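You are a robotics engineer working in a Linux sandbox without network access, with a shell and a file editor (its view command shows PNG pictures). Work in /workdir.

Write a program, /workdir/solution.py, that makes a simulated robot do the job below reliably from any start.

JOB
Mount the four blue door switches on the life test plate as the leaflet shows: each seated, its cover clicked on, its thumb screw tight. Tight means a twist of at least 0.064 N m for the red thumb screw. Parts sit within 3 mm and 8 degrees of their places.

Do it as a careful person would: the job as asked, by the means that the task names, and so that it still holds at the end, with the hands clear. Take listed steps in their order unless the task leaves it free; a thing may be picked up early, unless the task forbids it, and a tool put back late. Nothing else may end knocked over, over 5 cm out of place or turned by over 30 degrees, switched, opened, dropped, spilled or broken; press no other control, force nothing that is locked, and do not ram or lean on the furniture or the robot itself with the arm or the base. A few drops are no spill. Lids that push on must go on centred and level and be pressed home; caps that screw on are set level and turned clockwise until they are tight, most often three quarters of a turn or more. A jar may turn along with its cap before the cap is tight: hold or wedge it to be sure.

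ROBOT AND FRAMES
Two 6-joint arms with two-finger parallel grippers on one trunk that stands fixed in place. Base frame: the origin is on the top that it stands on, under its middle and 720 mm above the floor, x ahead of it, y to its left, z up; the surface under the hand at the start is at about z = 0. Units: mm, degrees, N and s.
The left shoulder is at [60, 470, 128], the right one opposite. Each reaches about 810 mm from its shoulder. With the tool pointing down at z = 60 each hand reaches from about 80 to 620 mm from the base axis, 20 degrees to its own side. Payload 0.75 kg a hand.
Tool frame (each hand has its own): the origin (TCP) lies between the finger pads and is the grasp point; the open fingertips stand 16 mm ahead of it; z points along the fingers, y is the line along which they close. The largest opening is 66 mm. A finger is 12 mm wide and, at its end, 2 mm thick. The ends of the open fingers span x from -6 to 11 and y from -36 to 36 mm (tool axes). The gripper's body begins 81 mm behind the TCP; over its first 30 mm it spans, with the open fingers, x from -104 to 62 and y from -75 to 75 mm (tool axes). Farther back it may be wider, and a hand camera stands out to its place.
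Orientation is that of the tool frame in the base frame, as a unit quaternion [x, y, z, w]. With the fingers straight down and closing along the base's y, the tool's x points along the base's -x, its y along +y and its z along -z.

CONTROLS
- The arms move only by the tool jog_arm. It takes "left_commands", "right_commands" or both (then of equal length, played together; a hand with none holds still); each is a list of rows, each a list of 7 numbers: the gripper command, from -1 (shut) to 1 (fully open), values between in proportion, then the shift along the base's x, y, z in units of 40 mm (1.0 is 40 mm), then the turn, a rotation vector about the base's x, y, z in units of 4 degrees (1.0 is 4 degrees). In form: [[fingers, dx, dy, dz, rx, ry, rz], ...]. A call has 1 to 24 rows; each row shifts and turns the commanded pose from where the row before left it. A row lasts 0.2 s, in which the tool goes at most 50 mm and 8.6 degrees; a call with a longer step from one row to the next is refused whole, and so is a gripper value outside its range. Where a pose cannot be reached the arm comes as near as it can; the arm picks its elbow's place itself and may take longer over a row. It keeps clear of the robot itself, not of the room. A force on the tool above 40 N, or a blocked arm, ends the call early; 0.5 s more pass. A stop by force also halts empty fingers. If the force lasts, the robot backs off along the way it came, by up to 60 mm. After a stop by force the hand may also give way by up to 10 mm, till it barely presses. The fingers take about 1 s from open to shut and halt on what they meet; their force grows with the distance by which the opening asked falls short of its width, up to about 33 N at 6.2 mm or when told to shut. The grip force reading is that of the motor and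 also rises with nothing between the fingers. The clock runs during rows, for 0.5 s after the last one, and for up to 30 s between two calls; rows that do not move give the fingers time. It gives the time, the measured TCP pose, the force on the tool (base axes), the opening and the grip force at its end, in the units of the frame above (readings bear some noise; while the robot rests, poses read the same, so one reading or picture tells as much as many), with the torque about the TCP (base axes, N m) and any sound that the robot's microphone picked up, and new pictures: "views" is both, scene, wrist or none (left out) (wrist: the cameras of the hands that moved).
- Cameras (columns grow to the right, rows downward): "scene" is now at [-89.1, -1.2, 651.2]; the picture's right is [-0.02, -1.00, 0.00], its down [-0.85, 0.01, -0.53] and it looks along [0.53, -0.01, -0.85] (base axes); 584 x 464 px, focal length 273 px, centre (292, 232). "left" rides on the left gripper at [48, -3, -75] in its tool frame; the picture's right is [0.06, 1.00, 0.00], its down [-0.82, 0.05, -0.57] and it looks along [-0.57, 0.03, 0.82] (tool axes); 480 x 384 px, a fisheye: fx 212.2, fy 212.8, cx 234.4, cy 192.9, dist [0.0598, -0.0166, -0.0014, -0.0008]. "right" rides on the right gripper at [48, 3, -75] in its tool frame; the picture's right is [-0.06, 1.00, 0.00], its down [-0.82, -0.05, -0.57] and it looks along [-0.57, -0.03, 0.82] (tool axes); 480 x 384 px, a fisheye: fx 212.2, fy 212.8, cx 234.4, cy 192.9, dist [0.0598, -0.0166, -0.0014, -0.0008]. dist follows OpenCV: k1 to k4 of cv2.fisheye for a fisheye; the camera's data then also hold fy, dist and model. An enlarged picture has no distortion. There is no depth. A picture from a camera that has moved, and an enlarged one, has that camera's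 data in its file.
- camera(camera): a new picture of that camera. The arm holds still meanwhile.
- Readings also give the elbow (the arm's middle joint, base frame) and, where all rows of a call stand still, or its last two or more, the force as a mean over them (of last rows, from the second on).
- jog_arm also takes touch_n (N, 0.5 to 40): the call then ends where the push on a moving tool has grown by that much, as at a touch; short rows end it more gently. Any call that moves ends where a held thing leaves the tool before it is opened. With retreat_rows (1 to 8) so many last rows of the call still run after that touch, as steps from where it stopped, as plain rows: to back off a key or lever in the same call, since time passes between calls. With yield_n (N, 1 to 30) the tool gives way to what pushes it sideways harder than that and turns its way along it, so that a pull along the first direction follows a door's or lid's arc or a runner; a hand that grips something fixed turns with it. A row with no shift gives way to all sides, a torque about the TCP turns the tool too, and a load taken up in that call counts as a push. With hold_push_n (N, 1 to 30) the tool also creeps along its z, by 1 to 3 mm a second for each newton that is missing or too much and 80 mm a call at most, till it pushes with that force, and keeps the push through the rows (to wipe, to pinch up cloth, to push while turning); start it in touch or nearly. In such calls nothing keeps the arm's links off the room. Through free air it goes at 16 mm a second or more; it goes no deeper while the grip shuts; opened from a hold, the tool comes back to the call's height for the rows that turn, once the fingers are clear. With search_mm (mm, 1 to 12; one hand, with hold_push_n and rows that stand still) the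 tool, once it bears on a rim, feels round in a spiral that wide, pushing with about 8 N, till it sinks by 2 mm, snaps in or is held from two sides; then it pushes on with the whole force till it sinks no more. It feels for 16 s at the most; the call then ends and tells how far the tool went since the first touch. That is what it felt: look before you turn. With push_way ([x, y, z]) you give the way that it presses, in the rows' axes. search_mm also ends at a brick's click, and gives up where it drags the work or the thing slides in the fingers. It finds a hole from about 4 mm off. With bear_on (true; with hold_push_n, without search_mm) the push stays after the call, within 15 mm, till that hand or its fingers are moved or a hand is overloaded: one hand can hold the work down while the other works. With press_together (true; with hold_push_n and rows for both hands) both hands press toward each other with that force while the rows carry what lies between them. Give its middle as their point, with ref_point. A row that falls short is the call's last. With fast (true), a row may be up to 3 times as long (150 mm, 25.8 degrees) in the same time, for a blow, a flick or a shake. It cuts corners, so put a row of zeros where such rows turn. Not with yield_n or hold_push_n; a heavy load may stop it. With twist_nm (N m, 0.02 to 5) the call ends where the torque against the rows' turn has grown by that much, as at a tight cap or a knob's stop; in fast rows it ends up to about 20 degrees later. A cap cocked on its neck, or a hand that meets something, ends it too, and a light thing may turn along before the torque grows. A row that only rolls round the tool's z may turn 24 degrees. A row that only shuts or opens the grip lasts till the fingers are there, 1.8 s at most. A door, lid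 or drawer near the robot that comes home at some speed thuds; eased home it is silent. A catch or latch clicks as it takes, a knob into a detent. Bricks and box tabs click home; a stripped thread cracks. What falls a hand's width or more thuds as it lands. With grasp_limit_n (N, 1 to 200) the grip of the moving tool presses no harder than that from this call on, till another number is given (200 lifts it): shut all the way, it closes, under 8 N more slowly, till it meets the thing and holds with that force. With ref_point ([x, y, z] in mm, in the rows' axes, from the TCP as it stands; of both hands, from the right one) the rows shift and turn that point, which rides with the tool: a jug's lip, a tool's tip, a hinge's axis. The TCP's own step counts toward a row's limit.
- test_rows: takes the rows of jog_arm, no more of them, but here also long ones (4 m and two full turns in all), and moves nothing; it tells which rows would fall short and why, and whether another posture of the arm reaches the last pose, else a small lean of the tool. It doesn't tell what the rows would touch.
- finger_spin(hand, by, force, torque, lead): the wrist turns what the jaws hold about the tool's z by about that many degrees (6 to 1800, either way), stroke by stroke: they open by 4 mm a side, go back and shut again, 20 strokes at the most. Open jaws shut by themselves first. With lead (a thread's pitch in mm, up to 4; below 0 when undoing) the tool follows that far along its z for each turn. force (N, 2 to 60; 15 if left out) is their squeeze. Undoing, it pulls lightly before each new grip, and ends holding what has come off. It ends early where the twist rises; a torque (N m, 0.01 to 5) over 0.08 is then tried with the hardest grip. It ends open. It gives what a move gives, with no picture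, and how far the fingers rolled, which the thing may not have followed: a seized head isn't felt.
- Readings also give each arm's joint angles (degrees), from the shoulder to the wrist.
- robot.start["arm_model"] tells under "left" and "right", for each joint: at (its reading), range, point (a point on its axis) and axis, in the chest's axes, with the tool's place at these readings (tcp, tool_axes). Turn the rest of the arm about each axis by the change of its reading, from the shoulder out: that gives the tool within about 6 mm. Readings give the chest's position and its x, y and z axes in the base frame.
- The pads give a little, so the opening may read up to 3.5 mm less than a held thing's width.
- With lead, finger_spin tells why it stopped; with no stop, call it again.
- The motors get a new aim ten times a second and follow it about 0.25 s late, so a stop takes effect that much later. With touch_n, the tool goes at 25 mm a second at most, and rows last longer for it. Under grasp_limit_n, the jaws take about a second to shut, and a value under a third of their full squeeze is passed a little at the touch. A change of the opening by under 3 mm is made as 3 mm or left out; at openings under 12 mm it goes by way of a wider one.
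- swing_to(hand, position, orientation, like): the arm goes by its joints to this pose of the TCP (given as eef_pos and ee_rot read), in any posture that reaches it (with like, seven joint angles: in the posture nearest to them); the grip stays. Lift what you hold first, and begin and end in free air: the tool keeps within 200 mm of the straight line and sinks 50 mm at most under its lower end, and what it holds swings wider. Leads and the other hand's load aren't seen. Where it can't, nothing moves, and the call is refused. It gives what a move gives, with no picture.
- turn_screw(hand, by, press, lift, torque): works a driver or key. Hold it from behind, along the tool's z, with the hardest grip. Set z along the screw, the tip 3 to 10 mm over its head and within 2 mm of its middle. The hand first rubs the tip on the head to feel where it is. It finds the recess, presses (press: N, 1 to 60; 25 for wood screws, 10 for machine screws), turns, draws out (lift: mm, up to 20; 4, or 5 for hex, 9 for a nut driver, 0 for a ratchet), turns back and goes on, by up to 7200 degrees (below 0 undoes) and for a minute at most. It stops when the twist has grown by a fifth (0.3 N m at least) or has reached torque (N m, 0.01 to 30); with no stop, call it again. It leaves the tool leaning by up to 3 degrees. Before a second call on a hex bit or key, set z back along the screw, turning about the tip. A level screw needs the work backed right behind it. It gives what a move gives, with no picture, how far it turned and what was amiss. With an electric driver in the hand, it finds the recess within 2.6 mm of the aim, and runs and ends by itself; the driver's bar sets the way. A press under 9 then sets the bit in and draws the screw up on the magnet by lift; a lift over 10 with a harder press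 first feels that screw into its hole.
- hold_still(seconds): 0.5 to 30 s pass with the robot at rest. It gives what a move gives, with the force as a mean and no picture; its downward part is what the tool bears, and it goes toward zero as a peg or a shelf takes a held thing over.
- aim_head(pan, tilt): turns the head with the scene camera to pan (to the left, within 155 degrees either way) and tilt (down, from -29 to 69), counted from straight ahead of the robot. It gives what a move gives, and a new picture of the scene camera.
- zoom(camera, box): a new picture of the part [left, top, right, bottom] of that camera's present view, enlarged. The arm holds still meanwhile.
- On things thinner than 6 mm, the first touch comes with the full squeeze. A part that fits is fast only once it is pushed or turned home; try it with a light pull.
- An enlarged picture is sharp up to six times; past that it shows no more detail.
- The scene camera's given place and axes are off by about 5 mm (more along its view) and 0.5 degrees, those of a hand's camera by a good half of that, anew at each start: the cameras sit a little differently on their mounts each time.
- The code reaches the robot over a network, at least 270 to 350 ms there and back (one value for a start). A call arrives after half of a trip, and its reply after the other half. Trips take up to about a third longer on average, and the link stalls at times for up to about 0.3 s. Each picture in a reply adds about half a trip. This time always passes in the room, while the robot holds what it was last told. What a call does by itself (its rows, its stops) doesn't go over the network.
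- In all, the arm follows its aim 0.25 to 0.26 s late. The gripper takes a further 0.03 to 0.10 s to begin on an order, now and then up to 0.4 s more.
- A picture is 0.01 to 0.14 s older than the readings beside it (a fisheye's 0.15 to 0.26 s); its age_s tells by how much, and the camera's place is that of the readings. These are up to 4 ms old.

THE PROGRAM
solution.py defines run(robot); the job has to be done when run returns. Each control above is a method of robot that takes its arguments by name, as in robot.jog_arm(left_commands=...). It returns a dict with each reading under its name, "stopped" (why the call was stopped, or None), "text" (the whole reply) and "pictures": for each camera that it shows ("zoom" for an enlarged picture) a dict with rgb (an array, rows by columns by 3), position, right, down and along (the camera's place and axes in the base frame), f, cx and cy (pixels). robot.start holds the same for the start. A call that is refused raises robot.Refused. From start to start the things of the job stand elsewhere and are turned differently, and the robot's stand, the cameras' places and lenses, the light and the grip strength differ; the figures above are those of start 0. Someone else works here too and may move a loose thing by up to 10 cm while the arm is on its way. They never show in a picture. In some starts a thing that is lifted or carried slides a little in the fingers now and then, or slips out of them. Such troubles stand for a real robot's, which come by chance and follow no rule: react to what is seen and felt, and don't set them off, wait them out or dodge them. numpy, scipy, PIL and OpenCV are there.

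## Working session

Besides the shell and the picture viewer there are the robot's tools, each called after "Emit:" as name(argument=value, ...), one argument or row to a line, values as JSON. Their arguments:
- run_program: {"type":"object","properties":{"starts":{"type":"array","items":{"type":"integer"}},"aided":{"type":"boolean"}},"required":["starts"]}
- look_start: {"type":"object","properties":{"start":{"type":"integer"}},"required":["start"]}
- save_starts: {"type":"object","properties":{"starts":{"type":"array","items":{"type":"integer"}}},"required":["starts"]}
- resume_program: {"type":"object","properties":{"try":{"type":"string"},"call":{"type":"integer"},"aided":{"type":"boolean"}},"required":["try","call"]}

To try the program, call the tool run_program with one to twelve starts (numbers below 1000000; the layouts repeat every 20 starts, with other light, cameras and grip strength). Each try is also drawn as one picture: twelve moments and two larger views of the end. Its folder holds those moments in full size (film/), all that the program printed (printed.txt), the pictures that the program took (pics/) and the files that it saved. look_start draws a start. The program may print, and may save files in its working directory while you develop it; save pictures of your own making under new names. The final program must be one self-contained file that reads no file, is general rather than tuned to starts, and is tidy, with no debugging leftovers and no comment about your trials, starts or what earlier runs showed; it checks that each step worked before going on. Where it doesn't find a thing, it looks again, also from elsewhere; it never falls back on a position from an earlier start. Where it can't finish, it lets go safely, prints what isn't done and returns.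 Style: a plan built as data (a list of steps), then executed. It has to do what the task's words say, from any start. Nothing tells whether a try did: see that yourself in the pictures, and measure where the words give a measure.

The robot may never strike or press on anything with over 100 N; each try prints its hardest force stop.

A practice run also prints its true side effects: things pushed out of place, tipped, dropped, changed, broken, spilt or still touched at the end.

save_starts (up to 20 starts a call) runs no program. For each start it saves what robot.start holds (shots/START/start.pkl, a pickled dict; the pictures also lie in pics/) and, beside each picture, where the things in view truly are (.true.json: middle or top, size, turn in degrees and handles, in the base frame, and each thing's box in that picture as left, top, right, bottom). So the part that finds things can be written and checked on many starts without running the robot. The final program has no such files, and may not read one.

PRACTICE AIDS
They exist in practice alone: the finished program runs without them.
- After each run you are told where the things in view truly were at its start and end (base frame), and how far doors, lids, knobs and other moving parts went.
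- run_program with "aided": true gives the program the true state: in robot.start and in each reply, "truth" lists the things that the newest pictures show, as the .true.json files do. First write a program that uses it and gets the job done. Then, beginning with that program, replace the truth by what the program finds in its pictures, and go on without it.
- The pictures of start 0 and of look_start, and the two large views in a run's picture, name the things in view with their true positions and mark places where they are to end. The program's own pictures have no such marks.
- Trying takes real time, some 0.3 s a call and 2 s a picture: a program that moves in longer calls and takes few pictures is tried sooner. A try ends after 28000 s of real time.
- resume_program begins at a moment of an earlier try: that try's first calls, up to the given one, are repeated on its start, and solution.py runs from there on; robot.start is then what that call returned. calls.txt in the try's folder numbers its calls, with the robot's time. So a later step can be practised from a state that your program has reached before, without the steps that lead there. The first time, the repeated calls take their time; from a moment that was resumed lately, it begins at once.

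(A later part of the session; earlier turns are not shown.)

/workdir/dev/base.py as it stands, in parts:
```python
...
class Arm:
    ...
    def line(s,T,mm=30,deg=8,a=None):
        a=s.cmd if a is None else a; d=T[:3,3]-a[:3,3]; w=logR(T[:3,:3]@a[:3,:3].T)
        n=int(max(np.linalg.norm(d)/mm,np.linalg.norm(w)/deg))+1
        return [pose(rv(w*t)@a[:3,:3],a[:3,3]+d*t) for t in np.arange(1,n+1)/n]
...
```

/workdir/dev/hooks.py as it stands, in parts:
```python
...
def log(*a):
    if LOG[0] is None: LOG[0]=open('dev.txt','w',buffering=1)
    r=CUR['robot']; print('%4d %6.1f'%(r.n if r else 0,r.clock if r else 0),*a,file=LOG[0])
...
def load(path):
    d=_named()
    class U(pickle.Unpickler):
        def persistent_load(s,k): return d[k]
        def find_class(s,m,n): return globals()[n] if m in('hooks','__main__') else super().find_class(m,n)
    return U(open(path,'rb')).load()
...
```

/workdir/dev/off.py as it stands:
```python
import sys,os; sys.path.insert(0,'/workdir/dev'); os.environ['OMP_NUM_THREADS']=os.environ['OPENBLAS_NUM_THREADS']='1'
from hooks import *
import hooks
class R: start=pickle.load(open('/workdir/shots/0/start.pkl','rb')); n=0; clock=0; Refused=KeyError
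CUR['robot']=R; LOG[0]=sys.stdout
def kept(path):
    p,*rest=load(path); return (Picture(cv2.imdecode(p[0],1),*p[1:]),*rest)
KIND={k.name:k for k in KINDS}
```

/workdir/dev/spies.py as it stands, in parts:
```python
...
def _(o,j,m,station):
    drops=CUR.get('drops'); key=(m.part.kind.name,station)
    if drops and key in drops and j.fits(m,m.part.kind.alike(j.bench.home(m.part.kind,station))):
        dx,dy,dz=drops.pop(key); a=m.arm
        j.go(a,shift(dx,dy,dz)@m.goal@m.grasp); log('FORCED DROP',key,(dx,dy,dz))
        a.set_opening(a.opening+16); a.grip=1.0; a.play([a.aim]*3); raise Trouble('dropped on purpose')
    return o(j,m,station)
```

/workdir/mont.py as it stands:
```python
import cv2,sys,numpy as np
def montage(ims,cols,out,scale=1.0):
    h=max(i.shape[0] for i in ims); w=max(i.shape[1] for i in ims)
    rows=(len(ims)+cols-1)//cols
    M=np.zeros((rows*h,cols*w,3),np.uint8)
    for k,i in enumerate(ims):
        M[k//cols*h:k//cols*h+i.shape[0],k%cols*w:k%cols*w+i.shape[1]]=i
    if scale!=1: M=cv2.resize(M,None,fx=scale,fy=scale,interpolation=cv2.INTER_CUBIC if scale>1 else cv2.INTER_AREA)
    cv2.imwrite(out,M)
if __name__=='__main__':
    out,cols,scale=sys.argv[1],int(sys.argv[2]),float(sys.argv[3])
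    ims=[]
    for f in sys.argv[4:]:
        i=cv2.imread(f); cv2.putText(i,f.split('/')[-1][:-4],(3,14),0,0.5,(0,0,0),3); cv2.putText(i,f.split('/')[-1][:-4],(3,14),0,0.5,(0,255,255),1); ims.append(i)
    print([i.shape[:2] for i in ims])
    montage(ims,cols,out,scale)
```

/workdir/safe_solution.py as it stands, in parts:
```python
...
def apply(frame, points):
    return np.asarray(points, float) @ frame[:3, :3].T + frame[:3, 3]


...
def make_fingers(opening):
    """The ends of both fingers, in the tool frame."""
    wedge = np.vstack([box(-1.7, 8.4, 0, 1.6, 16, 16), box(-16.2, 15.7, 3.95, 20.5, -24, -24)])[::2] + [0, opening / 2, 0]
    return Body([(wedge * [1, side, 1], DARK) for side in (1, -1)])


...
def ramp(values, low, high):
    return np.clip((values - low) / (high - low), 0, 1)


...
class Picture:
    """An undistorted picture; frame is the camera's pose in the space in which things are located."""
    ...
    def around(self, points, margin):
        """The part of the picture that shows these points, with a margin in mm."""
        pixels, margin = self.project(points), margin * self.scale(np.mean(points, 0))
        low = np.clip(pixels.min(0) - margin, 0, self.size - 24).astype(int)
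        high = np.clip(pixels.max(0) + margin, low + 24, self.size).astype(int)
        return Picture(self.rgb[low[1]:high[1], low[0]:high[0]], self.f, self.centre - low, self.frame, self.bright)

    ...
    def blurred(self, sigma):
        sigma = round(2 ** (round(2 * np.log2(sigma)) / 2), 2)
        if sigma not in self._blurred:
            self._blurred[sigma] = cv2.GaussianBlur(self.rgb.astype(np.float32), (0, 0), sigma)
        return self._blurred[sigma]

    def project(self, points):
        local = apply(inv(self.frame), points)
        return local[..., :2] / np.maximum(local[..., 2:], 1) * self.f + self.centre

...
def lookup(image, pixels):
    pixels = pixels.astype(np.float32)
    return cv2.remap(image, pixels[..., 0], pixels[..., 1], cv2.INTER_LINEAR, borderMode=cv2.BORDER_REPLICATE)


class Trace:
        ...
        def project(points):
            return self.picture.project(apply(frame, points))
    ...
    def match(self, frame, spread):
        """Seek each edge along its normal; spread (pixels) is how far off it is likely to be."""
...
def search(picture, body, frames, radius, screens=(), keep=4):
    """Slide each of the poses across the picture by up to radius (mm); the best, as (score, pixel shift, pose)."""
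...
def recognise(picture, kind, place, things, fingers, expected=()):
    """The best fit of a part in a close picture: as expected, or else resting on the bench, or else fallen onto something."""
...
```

```bash
cd /workdir; for f in runs/03[0-4]_*/dev.txt runs/02[0-9]_*/dev.txt; do if grep -q "slipped\|left the tool" $f; then echo "== $f"; grep -B4 -A0 "TROUBLE.*slipped\|TROUBLE.*left the tool" $f | cut -c1-190; fi; done 2>/dev/null | head -120
```

```text
== runs/033_start23/dev.txt
 287  562.6       glide z54.1 err [-0.1 -0.7  0.9] F [ 0.0  0.3 -2.1] open 21.7
 288  562.6   in hand open 21.7 q 0.76 0.76 change [-0.3 -0.2  0.6] [-0.2  0.5  0.2] centre [ 2.2 -0.2 14.9]
 289  569.3     said jog_arm ['heard: thud', 'stopped in row 19 (right hand): the held thing left the tool; the commanded pose is now the measured one']
 289  569.3     travel right 3 to [207.7 -51.0  47.1] err [-2.2 -1.3 -0.3] 6.7s
 289  569.3 TROUBLE click on the cover at FL : the part slipped out of the right hand
== runs/033_start24/dev.txt
 274  574.5       glide z54.1 err [ 1.0 -0.9  0.1] F [ 0.6 -0.7 -2.2] open 21.7
 275  574.5   in hand open 21.7 q 0.86 0.86 change [-0.2 -0.2 -0.6] [-0.8 -0.5  0.5] centre [ 2.3 -0.2 12.9]
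 276  577.2     said jog_arm ['stopped in row 4 (right hand): the held thing left the tool; the commanded pose is now the measured one']
 276  577.2     travel right 1 to [ 175.6 -126.4   52.2] err [-34.0 -11.7   7.4] 2.7s
 276  577.2 TROUBLE click on the cover at FR : the part slipped out of the right hand
== runs/034_start35/dev.txt
 183  402.1       glide z68.8 err [ 1.3 -0.6  2.0] F [ 0.6  0.3 -1.6] open 43.2
 184  402.1   in hand open 43.2 q 0.37 0.52 0.51 0.49 0.48 0.35 0.38 0.24 change [1.6 0.5 2.6] [-0.7  4.1 -3.0] centre [ 4.6  0.5 18.7]
 185  407.4     said jog_arm ['stopped in row 5 (right hand): the held thing left the tool; the commanded pose is now the measured one']
 185  407.4     travel right 3 to [365.2 -15.9 117.8] err [126.9 140.7  61.8] 5.3s
 185  407.4 TROUBLE seat the switch at RR : the part slipped out of the right hand
--
 279  634.5       glide z53.5 err [0.7 0.0 0.7] F [ 1.4  0.2 -2.0] open 43.8
 280  634.5   in hand open 43.8 q 0.74 0.81 change [-0.2  0.2  4.1] [-0.2  0.1  0.0] centre [ 1.8  0.2 15.9]
 281  638.2     said jog_arm ['stopped in row 4 (right hand): the held thing left the tool; the commanded pose is now the measured one']
 281  638.2     travel right 3 to [ 373.7 -119.2   95.6] err [125.2   3.7  39.1] 3.7s
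 281  638.2 TROUBLE seat the switch at RL : the part slipped out of the right hand
--
 335  780.0       glide z18.0 err [0.8 0.0 1.3] F [ 0.9 -0.6  0.1] open 53.5
 336  781.8       opening 0 -> 43.4 moved [ 0.0 -0.3  0.4] F [-1.0 -6.2  8.0] grip 31.7
 337  782.6     said jog_arm ['stopped in row 1 (right hand): the held thing left the tool; the commanded pose is now the measured one']
 337  782.6       glide z54.0 err [  1.0  -0.4 -33.9] F [-0.8 -1.0  0.5] open 0.0
 337  782.6 TROUBLE seat the switch at RL : the part slipped out of the right hand
--
 499 1140.5       glide z26.4 err [-0.2 -0.7  1.4] F [-0.5  0.9  0.9] open 61.0
 500 1142.4       opening 0 -> 43.9 moved [-0.6  0.7 -0.3] F [-1.2  2.7  0.9] grip 32.3
 501 1144.8     said jog_arm ['stopped in row 6 (left hand): the held thing left the tool; the commanded pose is now the measured one']
 501 1144.8       glide z62.4 err [ 0.3 -3.7  5.7] F [ 1.2 -2.4 -0.4] open 1.1
 501 1144.8 TROUBLE seat the switch at FL : the part slipped out of the left hand
--
 573 1317.1       glide z15.0 err [-0.2  0.3 -0.1] F [-0.6 -0.9 -0.7] open 60.9
 574 1319.0       opening 0 -> 43.9 moved [-0.1  1.0  0.1] F [-0.2 -0.3 -0.6] grip 32.7
 575 1321.0     said jog_arm ['stopped in row 6 (left hand): the held thing left the tool; the commanded pose is now the measured one']
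 576 1322.0       glide z51.0 err [-0.1  1.5 -2.9] F [ 0.8  0.0 -0.3] open 0.0
 576 1322.0 TROUBLE seat the switch at FL : the part slipped out of the left hand
== runs/034_start38/dev.txt
 113  272.6       glide z75.5 err [ 0.0  0.9 -0.1] F [ 0.7  0.5 -2.2] open 43.7
 114  272.6   in hand open 43.7 q 0.55 0.61 0.58 0.61 0.61 0.60 0.51 0.39 change [ 0.6 -0.3 -0.6] [0.7 0.2 0.1] centre [ 3.3 -0.3 14.1]
 115  280.1     said jog_arm ['stopped in row 18 (left hand): the held thing left the tool; the commanded pose is now the measured one']
 115  280.1     travel left 3 to [276.1 -57.5 104.3] err [38.4 47.1 53.0] 7.5s
 115  280.1 TROUBLE seat the switch at RR : the part slipped out of the left hand
== runs/034_start39/dev.txt
 107  229.2       glide z28.2 err [-0.5  0.4  1.3] F [-1.4  3.0  0.0] open 34.4
 108  230.7       opening 0 -> 16.4 moved [ 0.1 -0.2 -0.0] F [-1.9  3.0  1.0] grip 33.1
 109  232.8     said jog_arm ['stopped in row 6 (left hand): the held thing left the tool; the commanded pose is now the measured one']
 109  232.8       glide z64.2 err [0.4 1.1 1.0] F [-1.3 -0.4 -1.5] open 0.0
 109  232.8 TROUBLE seat the switch at RL : the part slipped out of the left hand
```

```bash
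cd /workdir; ls runs/034_start31 | grep -E "^o0(4|5)" | tr '\n' ' '; python3 mont.py /tmp/m.png 4 0.66 runs/034_start31/o0431_inspect.jpg runs/034_start31/o0448_seek.jpg runs/034_start31/o0502_inspect.jpg runs/034_start31/o0492_seek.jpg runs/034_start32/o0481_inspect.jpg runs/034_start32/o0593_inspect.jpg runs/034_start33/o0409_inspect.jpg runs/034_start33/o0426_inspect.jpg runs/034_start33/o0459_inspect.jpg runs/034_start33/o0474_inspect.jpg runs/034_start32/o0569_seek.jpg runs/034_start32/o0675_inspect.jpg
```

```text
o0401_inspect.jpg o0409_hand.jpg o0412_hand.jpg o0412_sight.jpg o0426_check.jpg o0426_sight.jpg o0431_inspect.jpg o0443_survey.jpg o0446_around.jpg o0447_seek.jpg o0448_seek.jpg o0451_inspect.jpg o0455_inspect.jpg o0467_survey.jpg o0470_around.jpg o0471_seek.jpg o0474_inspect.jpg o0487_survey.jpg o0490_around.jpg o0491_seek.jpg o0492_seek.jpg o0495_inspect.jpg o0499_inspect.jpg o0502_inspect.jpg o0505_inspect.jpg o0518_survey.jpg o0521_inspect.jpg [(480, 480), (480, 480), (480, 480), (480, 480), (480, 480), (480, 480), (480, 480), (480, 480), (480, 480), (480, 480), (480, 480), (480, 480)]
```

View /tmp/m.png

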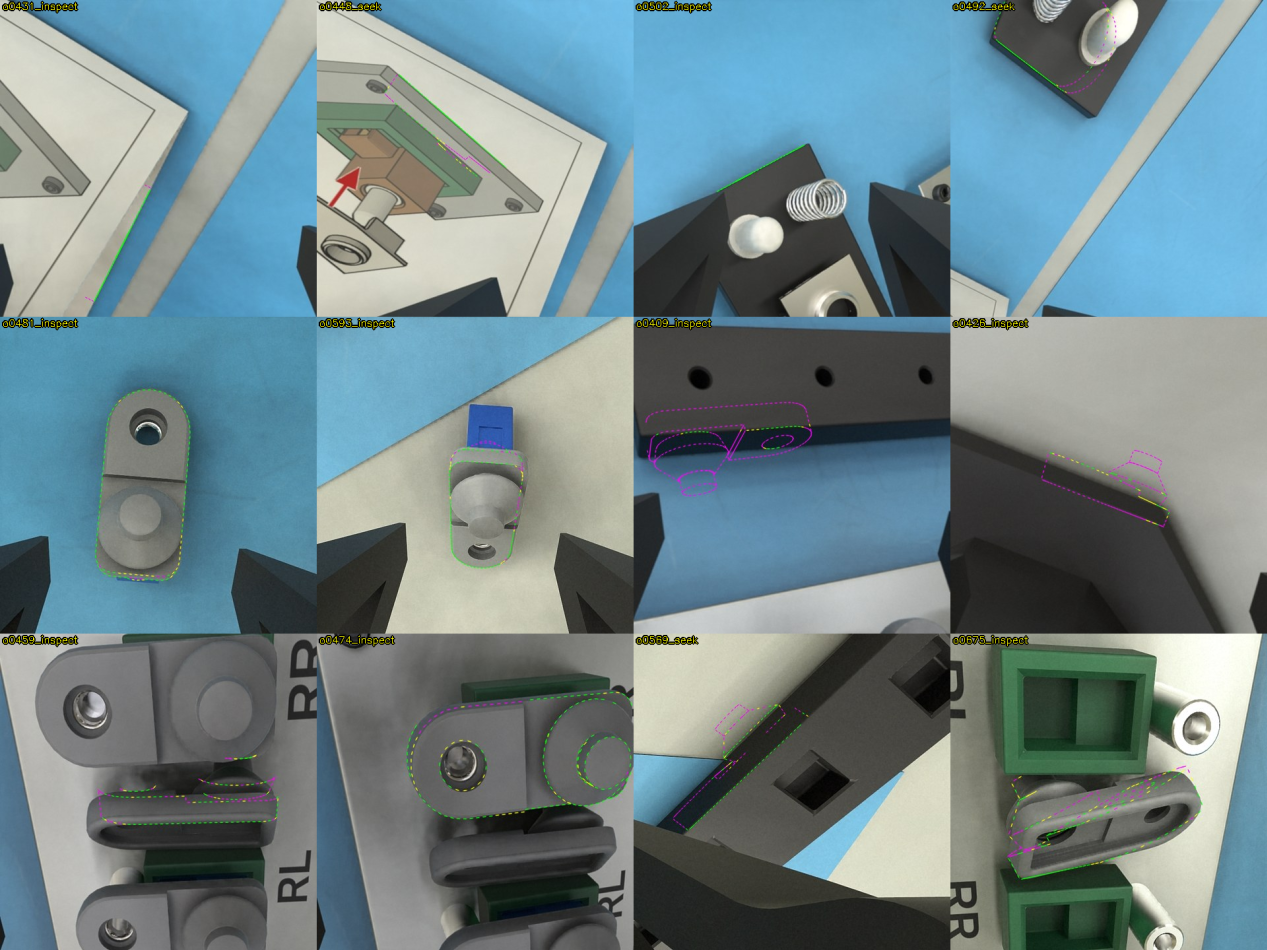

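```bash
cd /workdir/dev; cat > diff1.py <<'EOF'
from off import *
import glob
out=[]
for s in sys.argv[1:]:
    fs=sorted(glob.glob('/workdir/runs/034_start%s/sv*.pkl'%s))
    b0,p0=load(fs[0]); b,p=load(fs[-1])
    A=Picture(*p0[1]); B=Picture(*p[1])
    a=np.log(A.blurred(1.4)+12); c=np.log(B.blurred(1.4)+12)
    print(s,a.shape,c.shape,np.median(c-a,axis=(0,1)),gap(A.frame,B.frame),A.centre,B.centre)
    d=c-a; d-=np.median(d,axis=(0,1)); d=np.abs(d).max(2)
    im=np.hstack([B.rgb[...,::-1],cv2.applyColorMap((ramp(d,0,0.5)*255).astype(np.uint8),cv2.COLORMAP_INFERNO)])
    out.append(cv2.resize(im,None,fx=.5,fy=.5,interpolation=cv2.INTER_AREA))
w=max(o.shape[1] for o in out)
cv2.imwrite('/tmp/d.png',np.vstack([np.pad(o,((0,2),(0,w-o.shape[1]),(0,0))) for o in out]))
EOF
python3 diff1.py 31 33 42
```

```text
31 (862, 1703, 3) (862, 1703, 3) [0.0 0.0 0.0] (np.float64(0.0), np.float64(0.0)) [1000.4  418.4] [1000.4  418.4]
33 (861, 1700, 3) (861, 1700, 3) [0.0 0.0 0.0] (np.float64(0.0), np.float64(0.0)) [1000.9  419.6] [1000.9  419.6]
42 (859, 1702, 3) (859, 1702, 3) [0.0 0.0 0.0] (np.float64(0.0), np.float64(0.0)) [1000.3  415.3] [1000.3  415.3]
```

View /tmp/d.png

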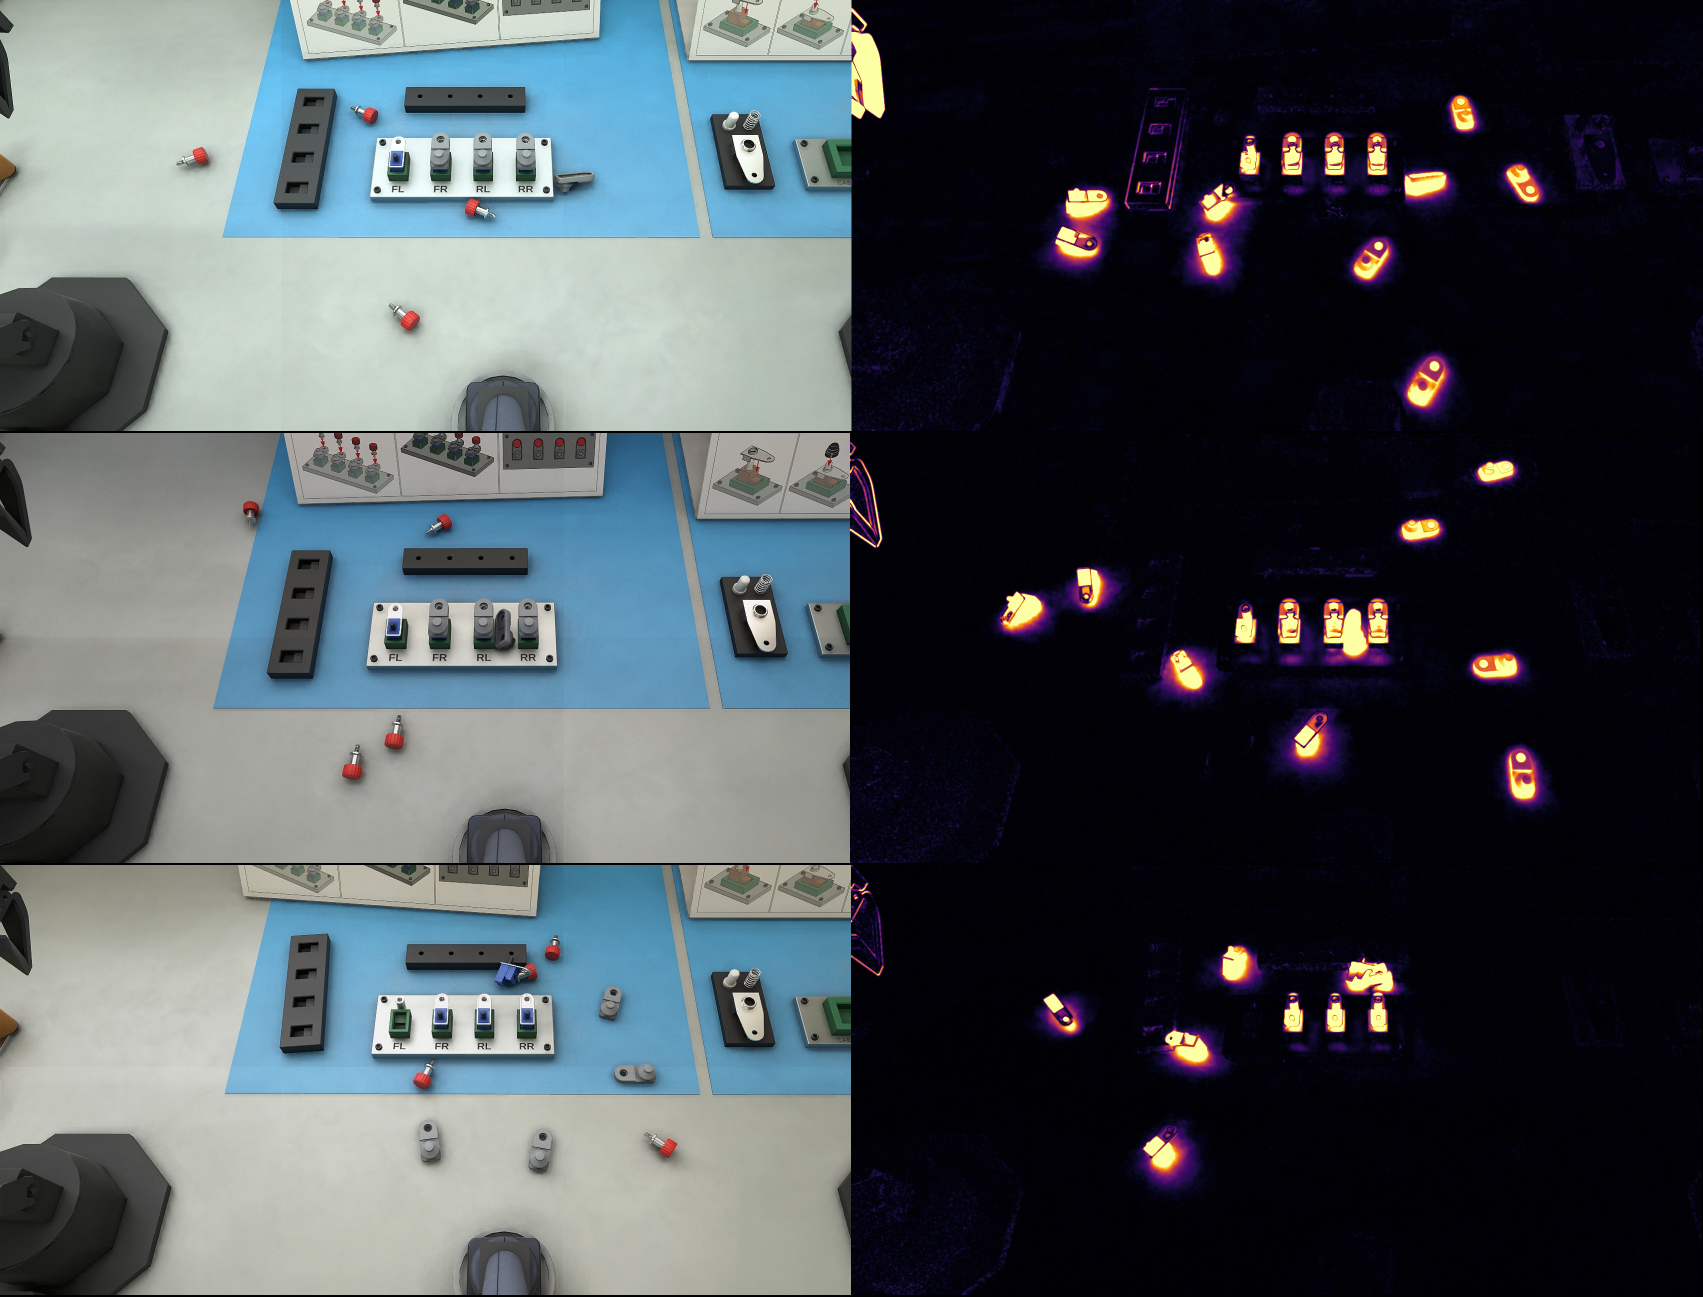

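```bash
cd /workdir/dev; cat > drops1.py <<'EOF'
from off import *
import glob,re
tiles=[]
for d in sorted(glob.glob('/workdir/runs/%s_start*'%sys.argv[1])):
    lines=open(d+'/dev.txt').read().split('\n'); want=False
    for l in lines:
        if 'FORCED DROP' in l or 'slipped' in l: want='F' if 'FORCED' in l else 'S'
        m=re.match(r'\s*(\d+)\s+\S+ survey',l)
        if m and want:
            b,p=load(d+'/sv%04d.pkl'%int(m.group(1))); B=Picture(*p[1])
            v=B.around(apply(b.plate,box(-70,130,-150,150,0,0)),0)
            im=cv2.resize(v.rgb[...,::-1],(280,160),interpolation=cv2.INTER_AREA).copy()
            cv2.putText(im,'%s:%s%s'%(d.split('start')[1],m.group(1),want),(2,12),0,.45,(0,0,255),1,cv2.LINE_AA); tiles.append(im); want=False
n=6; tiles+=[tiles[0]*0]*(-len(tiles)%n)
cv2.imwrite('/tmp/d.png',np.vstack([np.hstack(tiles[i:i+n]) for i in range(0,len(tiles),n)])); print(len(tiles))
EOF
python3 drops1.py 034
```

```text
42
```

View /tmp/d.png

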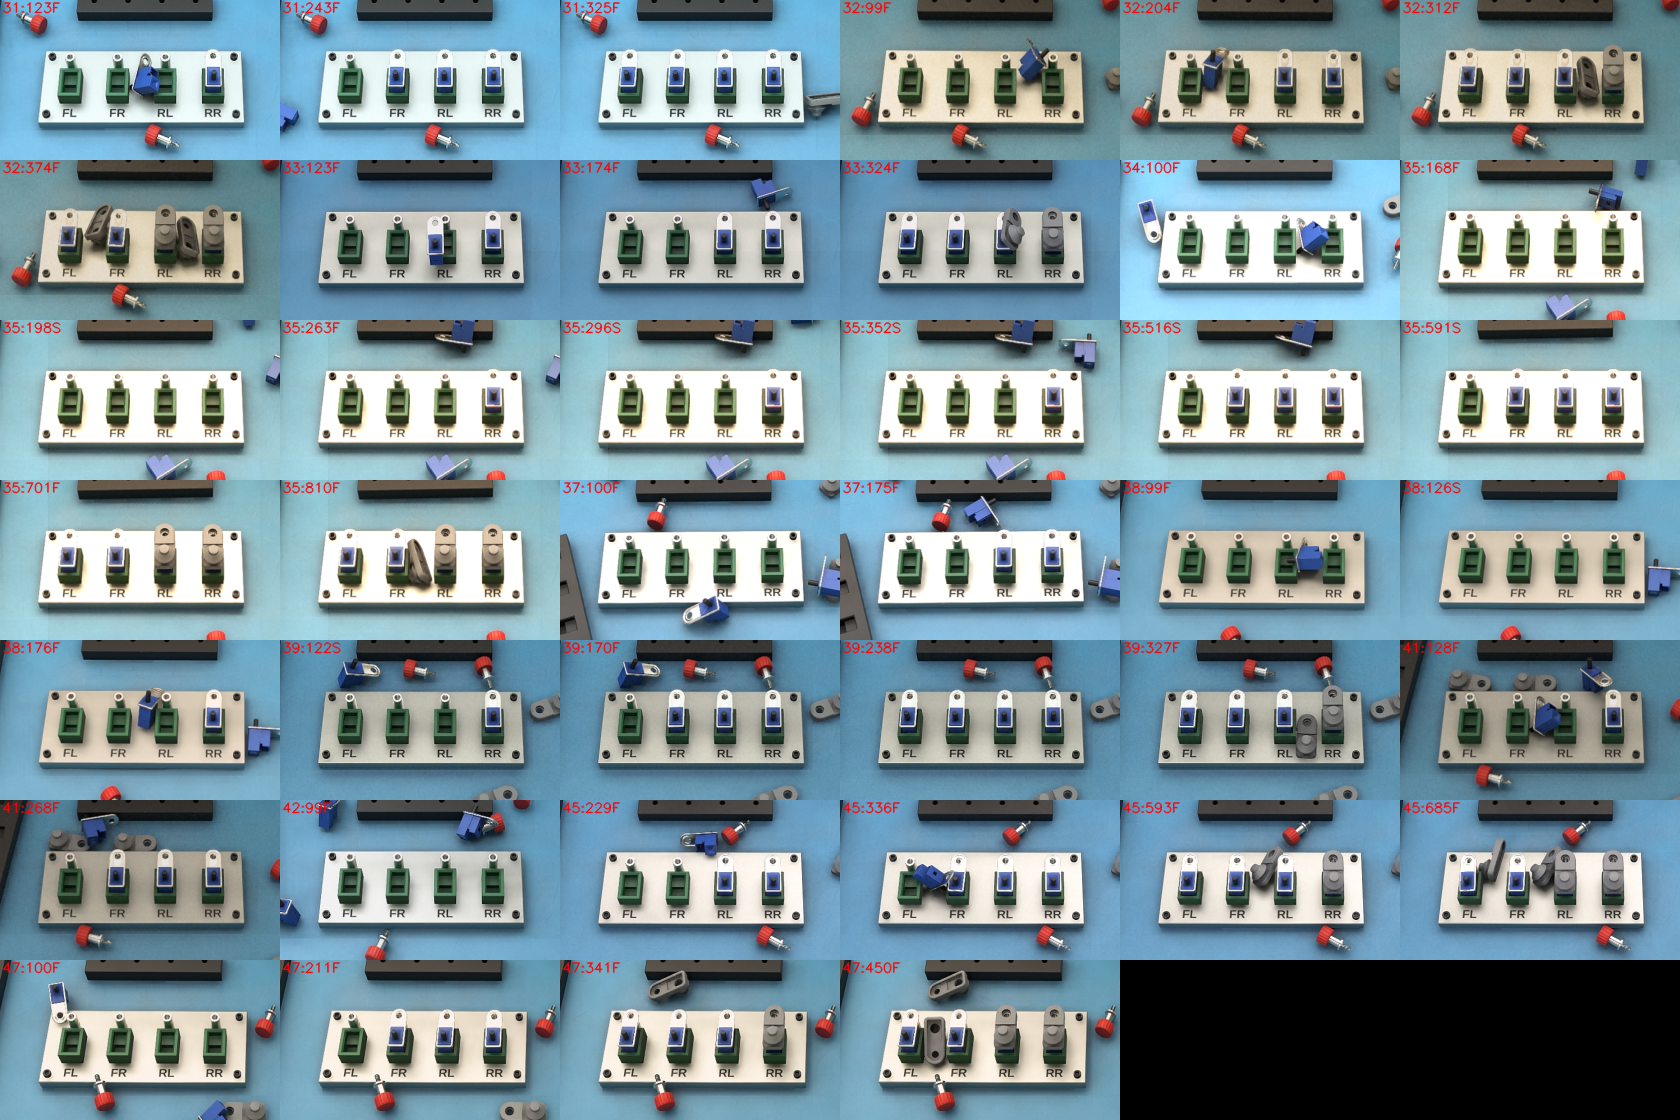

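```bash
cd /workdir; python3 - <<'EOF'
import glob,re
for d in sorted(glob.glob('runs/034_start*'))+sorted(glob.glob('runs/03[0-3]_start*')):
    L=open(d+'/dev.txt').read().split('\n'); last=None
    for i,l in enumerate(L):
        if '  choose' in l and ' p' in l: last=l
        if 'opening 0 ->' in l and last and ' p1 ' in last:
            nxt=L[i+1:i+16]
            res='ok'
            for x in nxt:
                if 'TROUBLE' in x: res=x.split(':')[-1]; break
                if 'choose' in x: break
            ih=[x for x in nxt[:3] if 'in hand' in x]
            m=re.search(r'choose \d (.*?) q\[.*\]->(\S+) (t\d+)',last)
            print(d[5:],l.split()[0],m.group(1),m.group(3),re.search(r'err (\[.*?\])',L[i-1]).group(1),'|',l.split()[5],'|',re.sub(r'.*change','',ih[0]) if ih else '', '|',res)
            last=None
EOF
```

```text
034_start31 137 r sw(309,42) p1 o54 t9 t50 [-0.7 -0.8  0.8] | 43.7 |  [0.7 0.4 0.5] [ 0.1 -0.3  0.5] centre [ 2.3  0.4 12.4] | ok
034_start31 202 r sw(235,-150) p1 o61 t45 t47 [-0.0  0.2  0.2] | 43.7 |  [-0.2  0.7 -0.2] [-0.3  0.2  0.5] centre [ 2.3  0.7 11.6] | ok
034_start31 251 l sw(263,209) p1 o54 t40 t51 [ 0.2 -0.1  0.3] | 43.7 |  [-0.7  0.1 -0.2] [1.2 0.7 0.1] centre [ 1.6  0.1 14.0] | ok
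034_start32 120 r sw(335,-5) p1 o54 t27 t47 [-0.7 -0.3 -1.1] | 43.8 |  [ 0.3  0.3 -0.0] [-1.8  0.3  1.0] centre [ 3.2  0.3 12.0] | ok
034_start33 183 l sw(128,41) p1 o61 t20 t34 [ 0.3 -0.6  0.6] | 43.8 |  [ 1.1 -0.0 -0.1] [0.6 0.0 0.1] centre [ 3.2 -0.0 11.4] | ok
034_start33 227 r sw(323,-35) p1 o54 t35 t50 [1.0 0.5 1.8] | 43.8 |  [-1.5  0.0  0.0] [1.2 0.3 2.0] centre [ 2.9  0.0 14.8] | ok
034_start34 114 r sw(312,-1) p1 o61 t10 t40 [0.2 0.3 2.3] | 22.4 |  |  the fingers shut to 22.4 mm on the switch
034_start34 138 l sw(323,-1) p1 o54 t22 t34 [0.6 0.9 0.9] | 24.6 |  |  the fingers shut to 24.6 mm on the switch
034_start35 182 r sw(363,-17) p1 o54 t29 t4 [ 0.9 -0.0  1.6] | 43.2 |  [1.6 0.5 2.6] [-0.7  4.1 -3.0] centre [ 4.6  0.5 18.7] |  the part slipped out of the right hand
034_start35 278 r sw(357,-115) p1 o61 t50 t44 [ 0.6 -0.9  0.2] | 43.8 |  [-0.2  0.2  4.1] [-0.2  0.1  0.0] centre [ 1.8  0.2 15.9] |  the part slipped out of the right hand
034_start35 336 r sw(392,-78) p1 o54 t39 t51 [0.8 0.0 1.3] | 43.4 |  |  the part slipped out of the right hand
034_start35 368 r sw(240,18) p1 o61 t8 t9 [-1.1  0.8  0.1] | 43.8 |  [ 0.2  0.1 -0.3] [-0.5 -0.1 -0.2] centre [ 3.1  0.1 10.9] | ok
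034_start35 387 r sw(185,-126) p1 o61 t50 t44 [-0.5 -0.2  0.8] | 43.8 |  [-0.8 -0.0  0.5] [-0.3 -0.3 -0.3] centre [ 2.3 -0.0 11.9] | ok
034_start35 431 r sw(384,-56) p1 o61 t20 t20 [-0.4  0.5  0.2] | 43.8 |  [-0.2  0.1 -0.6] [-0.8 -0.5 -0.5] centre [ 2.6  0.1 10.8] | ok
034_start35 450 r sw(236,-150) p1 o54 t45 t47 [-0.1  0.3 -1.0] | 43.8 |  [ 0.8 -0.0  0.5] [ 0.0 -0.2  0.1] centre [ 2.8 -0.0 13.6] | ok
034_start35 500 l sw(395,15) p1 o61 t23 t35 [-0.2 -0.7  1.4] | 43.9 |  |  the part slipped out of the left hand
034_start35 529 l sw(393,16) p1 o61 t18 t34 [-0.4  0.2  0.9] | 27.8 |  |  the fingers shut to 27.8 mm on the switch
034_start35 557 l sw(391,28) p1 o61 t6 t40 [ 0.6 -0.2  0.5] | 43.9 |  [ 0.1  0.1 -0.2] [-0.0 -0.9 -0.8] centre [ 2.0  0.1 12.1] | ok
034_start35 574 l sw(284,348) p1 o61 t42 t51 [-0.2  0.3 -0.1] | 43.9 |  |  the part slipped out of the left hand
034_start35 599 l sw(274,338) p1 o61 t40 t51 [ 0.1 -1.0  0.2] | 43.8 |  [-0.0 -0.0  0.2] [ 0.3  1.3 -0.7] centre [ 2.8 -0.0 11.8] | ok
034_start35 771 l co(149,97) p1 o66 t5 t5 [-0.1 -0.6  0.7] | 48.9 |  [0.5 0.1 0.1] [-0.1 -0.0 -0.1] centre [ 2.7  0.1 14.1] | ok
034_start37 198 r sw(291,-94) p1 o61 t26 t29 [-0.3 -0.1  0.7] | 43.8 |  [-0.2  0.3 -0.8] [-0.3  0.7 -0.1] centre [ 2.4  0.3 10.9] | ok
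034_start37 219 r sw(360,-173) p1 o54 t45 t47 [-0.6 -0.2  1.0] | 0.0 |  |  the fingers shut to 0.0 mm on the switch
034_start37 242 r sw(371,-212) p1 o54 t36 t50 [ 0.7 -0.6  0.7] | 43.8 |  [0.3 0.4 0.4] [-1.1  0.7 -1.7] centre [ 2.5  0.4 15.5] | ok
034_start38 112 l sw(314,54) p1 o54 t23 t14 [ 0.7  0.0 -0.2] | 43.7 |  [ 0.6 -0.3 -0.6] [0.7 0.2 0.1] centre [ 3.3 -0.3 14.1] |  the part slipped out of the left hand
034_start38 187 l sw(328,94) p1 o54 t29 t29 [-0.2  0.6 -0.2] | 43.7 |  [ 0.2 -0.4  0.4] [ 1.5 -0.5 -0.0] centre [ 3.2 -0.4 13.6] | okTraceback (most recent call last):
  File "<stdin>", line 14, in <module>
AttributeError: 'NoneType' object has no attribute 'group'
```

```bash
cd /workdir; grep -hE "seek|inspect|look around" runs/034_start47/dev.txt | cut -c1-60 | tail -22;  grep -hE "seek|inspect|look around" runs/034_start45/dev.txt | cut -c1-60 | tail -12; grep -hE "seek|inspect|look around" runs/034_start35/dev.txt | cut -c1-60 | tail -12
```

```text
 286  605.5   inspect co(261,-51,10|1) q0.81 (0.81 0.81 0.66
 315  667.0   inspect co(234,50,10|0) q0.85 (0.85 0.85 0.81)
 344  722.3   inspect co(452,-158,9|0) q0.73 (0.72 0.73 0.71
 366  766.5   inspect co(258,-50,10|2) q0.79 (0.79 0.79 0.71
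 399  835.0   inspect co(343,-119,9|0) q0.79 (0.79 0.79 0.77
 424  885.0   inspect co(259,-49,10|0) q0.81 (0.81 0.81 0.75
 453  948.4   inspect co(382,208,5|160) q0.81 (0.81 0.80 0.7
 473  989.0   inspect co(183,125,5|161) q0.67 (0.57 0.67 0.4
 490 1018.3   inspect co(186,124,6|158) q0.42 (0.42 0.38 0.3
 505 1063.2   inspect co(184,123,5|160) q0.46 (0.45 0.46 0.2
 522 1091.5   inspect co(183,126,6|161) q0.56 (0.46 0.49 0.3
 540 1125.2   inspect co(184,148,5|159) q0.53 (0.35 0.53 0.3
 557 1158.7   inspect co(183,126,5|160) q0.48 (0.48 0.46 0.4
 574 1189.9   inspect co(186,127,5|161) q0.63 (0.63 0.62 0.4
 604 1247.2   inspect co(185,149,6|161) q0.70 (0.54 0.70 0.3
 622 1280.5   inspect co(185,150,6|161) q0.59 (0.58 0.45 0.3
 639 1311.0   inspect co(185,148,5|161) q0.38 (0.38 0.31 0.3
 656 1349.1   inspect co(185,149,6|160) q0.77 (0.77 0.77 0.6
 673 1377.4   inspect co(183,149,6|161) q0.52 (0.50 0.52 0.3
 690 1409.2   inspect co(186,148,6|160) q0.74 (0.74 0.74 0.6
 707 1440.4   inspect co(183,124,6|161) q0.62 (0.56 0.62 0.4
 726 1472.9   inspect co(185,125,6|161) q0.60 (0.60 0.41 0.4
 884 2151.8   inspect co(323,2,18|100) q0.71 (0.34 0.33 0.02
 887 2171.4   inspect co(336,-100,6|160) q0.92 (0.92 0.92 0.
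 904 2201.9   inspect co(334,-99,6|160) q0.91 (0.91 0.89 0.8
 924 2236.2   inspect co(333,-100,6|160) q0.91 (0.91 0.91 0.
 942 2268.6   inspect co(234,-150,6|160) q0.95 (0.95 0.95 0.
 959 2298.6   inspect co(209,-150,6|160) q0.86 (0.86 0.64 0.
 990 2367.8   inspect co(464,301,40|87) q0.73 (0.17 0.07 0.0
 996 2393.5   inspect co(211,-150,5|160) q0.74 (0.74 0.74 0.
1013 2424.8   inspect co(210,-151,6|160) q0.74 (0.74 0.74 0.
1031 2457.5   inspect co(209,-151,5|163) q0.80 (0.78 0.80 0.
1048 2489.7   inspect co(210,-152,6|160) q0.75 (0.75 0.75 0.
1066 2523.5   inspect co(336,-101,6|160) q0.76 (0.76 0.76 0.
 954 2411.7   seek co(415,108,5|161) q0.26 (0.03 0.05 0.15 0
 955 2411.7   seek co(416,51,5|161) q0.15 (0.03 0.05 0.14 0.
 956 2411.7   seek co(417,-3,5|161) q0.31 (0.06 0.03 0.13 0.
 957 2411.7   seek co(415,108,5|161) q0.30 (0.05 0.00 0.14 0
 958 2411.7   seek co(349,-4,53|83) q0.61 (0.04 0.00 0.04 0.
 964 2495.8   inspect co(341,12,18|164) q0.61 (0.30 0.14 0.0
 982 2563.1   look around cover [(423, 50), (425, 13), (317,
 983 2563.1   seek co(389,44,21|127) q0.53 (0.09 0.04 0.21 0
 984 2563.1   seek co(389,11,21|127) q0.49 (0.13 0.06 0.03 0
 985 2563.1   seek co(311,56,14|171) q0.45 (0.00 0.00 0.26 0
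 986 2563.1   seek co(277,-35,6|166) q0.65 (0.18 0.34 0.23 0
 989 2620.3   inspect co(267,-36,25|75) q0.34 (0.22 0.18 0.1
```

```bash
cd /workdir/dev; cat > und1.py <<'EOF'
from off import *
import glob
tiles=[]
for f in ['47/k0453','45/k0887','45/k0942','47/k0656','45/k0959','47/k0490']:
    pic,tool,op,kind,before,things=kept('/workdir/runs/034_start%s_inspect.pkl'%f)
    r=recognise(pic,COVER,apply(before,COVER.body.middle),things,(make_fingers(op),tool),[before])
    # rectify onto the plane z=0 of the cover
    xs,ys=np.meshgrid(np.arange(-16,44,.1),np.arange(-15,15,.1))
    px=pic.project(apply(r.frame,np.stack([xs,ys,0*xs],-1)))
    im=lookup(pic.rgb,px)[...,::-1].copy()
    for x in range(-15,44,5): cv2.line(im,((x+16)*10,0),((x+16)*10,12),(0,0,255)); cv2.putText(im,str(x),((x+16)*10,24),0,.35,(0,0,255))
    for y in range(-10,15,5): cv2.line(im,(0,(y+15)*10),(12,(y+15)*10),(0,0,255))
    eye=apply(inv(r.frame),pic.frame[:3,3]); cv2.putText(im,'eye %s q%.2f'%(eye.round(),r.quality),(20,290),0,.45,(0,255,255))
    tiles.append(im)
cv2.imwrite('/tmp/d.png',np.vstack([np.hstack(tiles[i:i+2]) for i in range(0,6,2)]))
EOF
python3 und1.py >/dev/null
```

```text
(no output)
```

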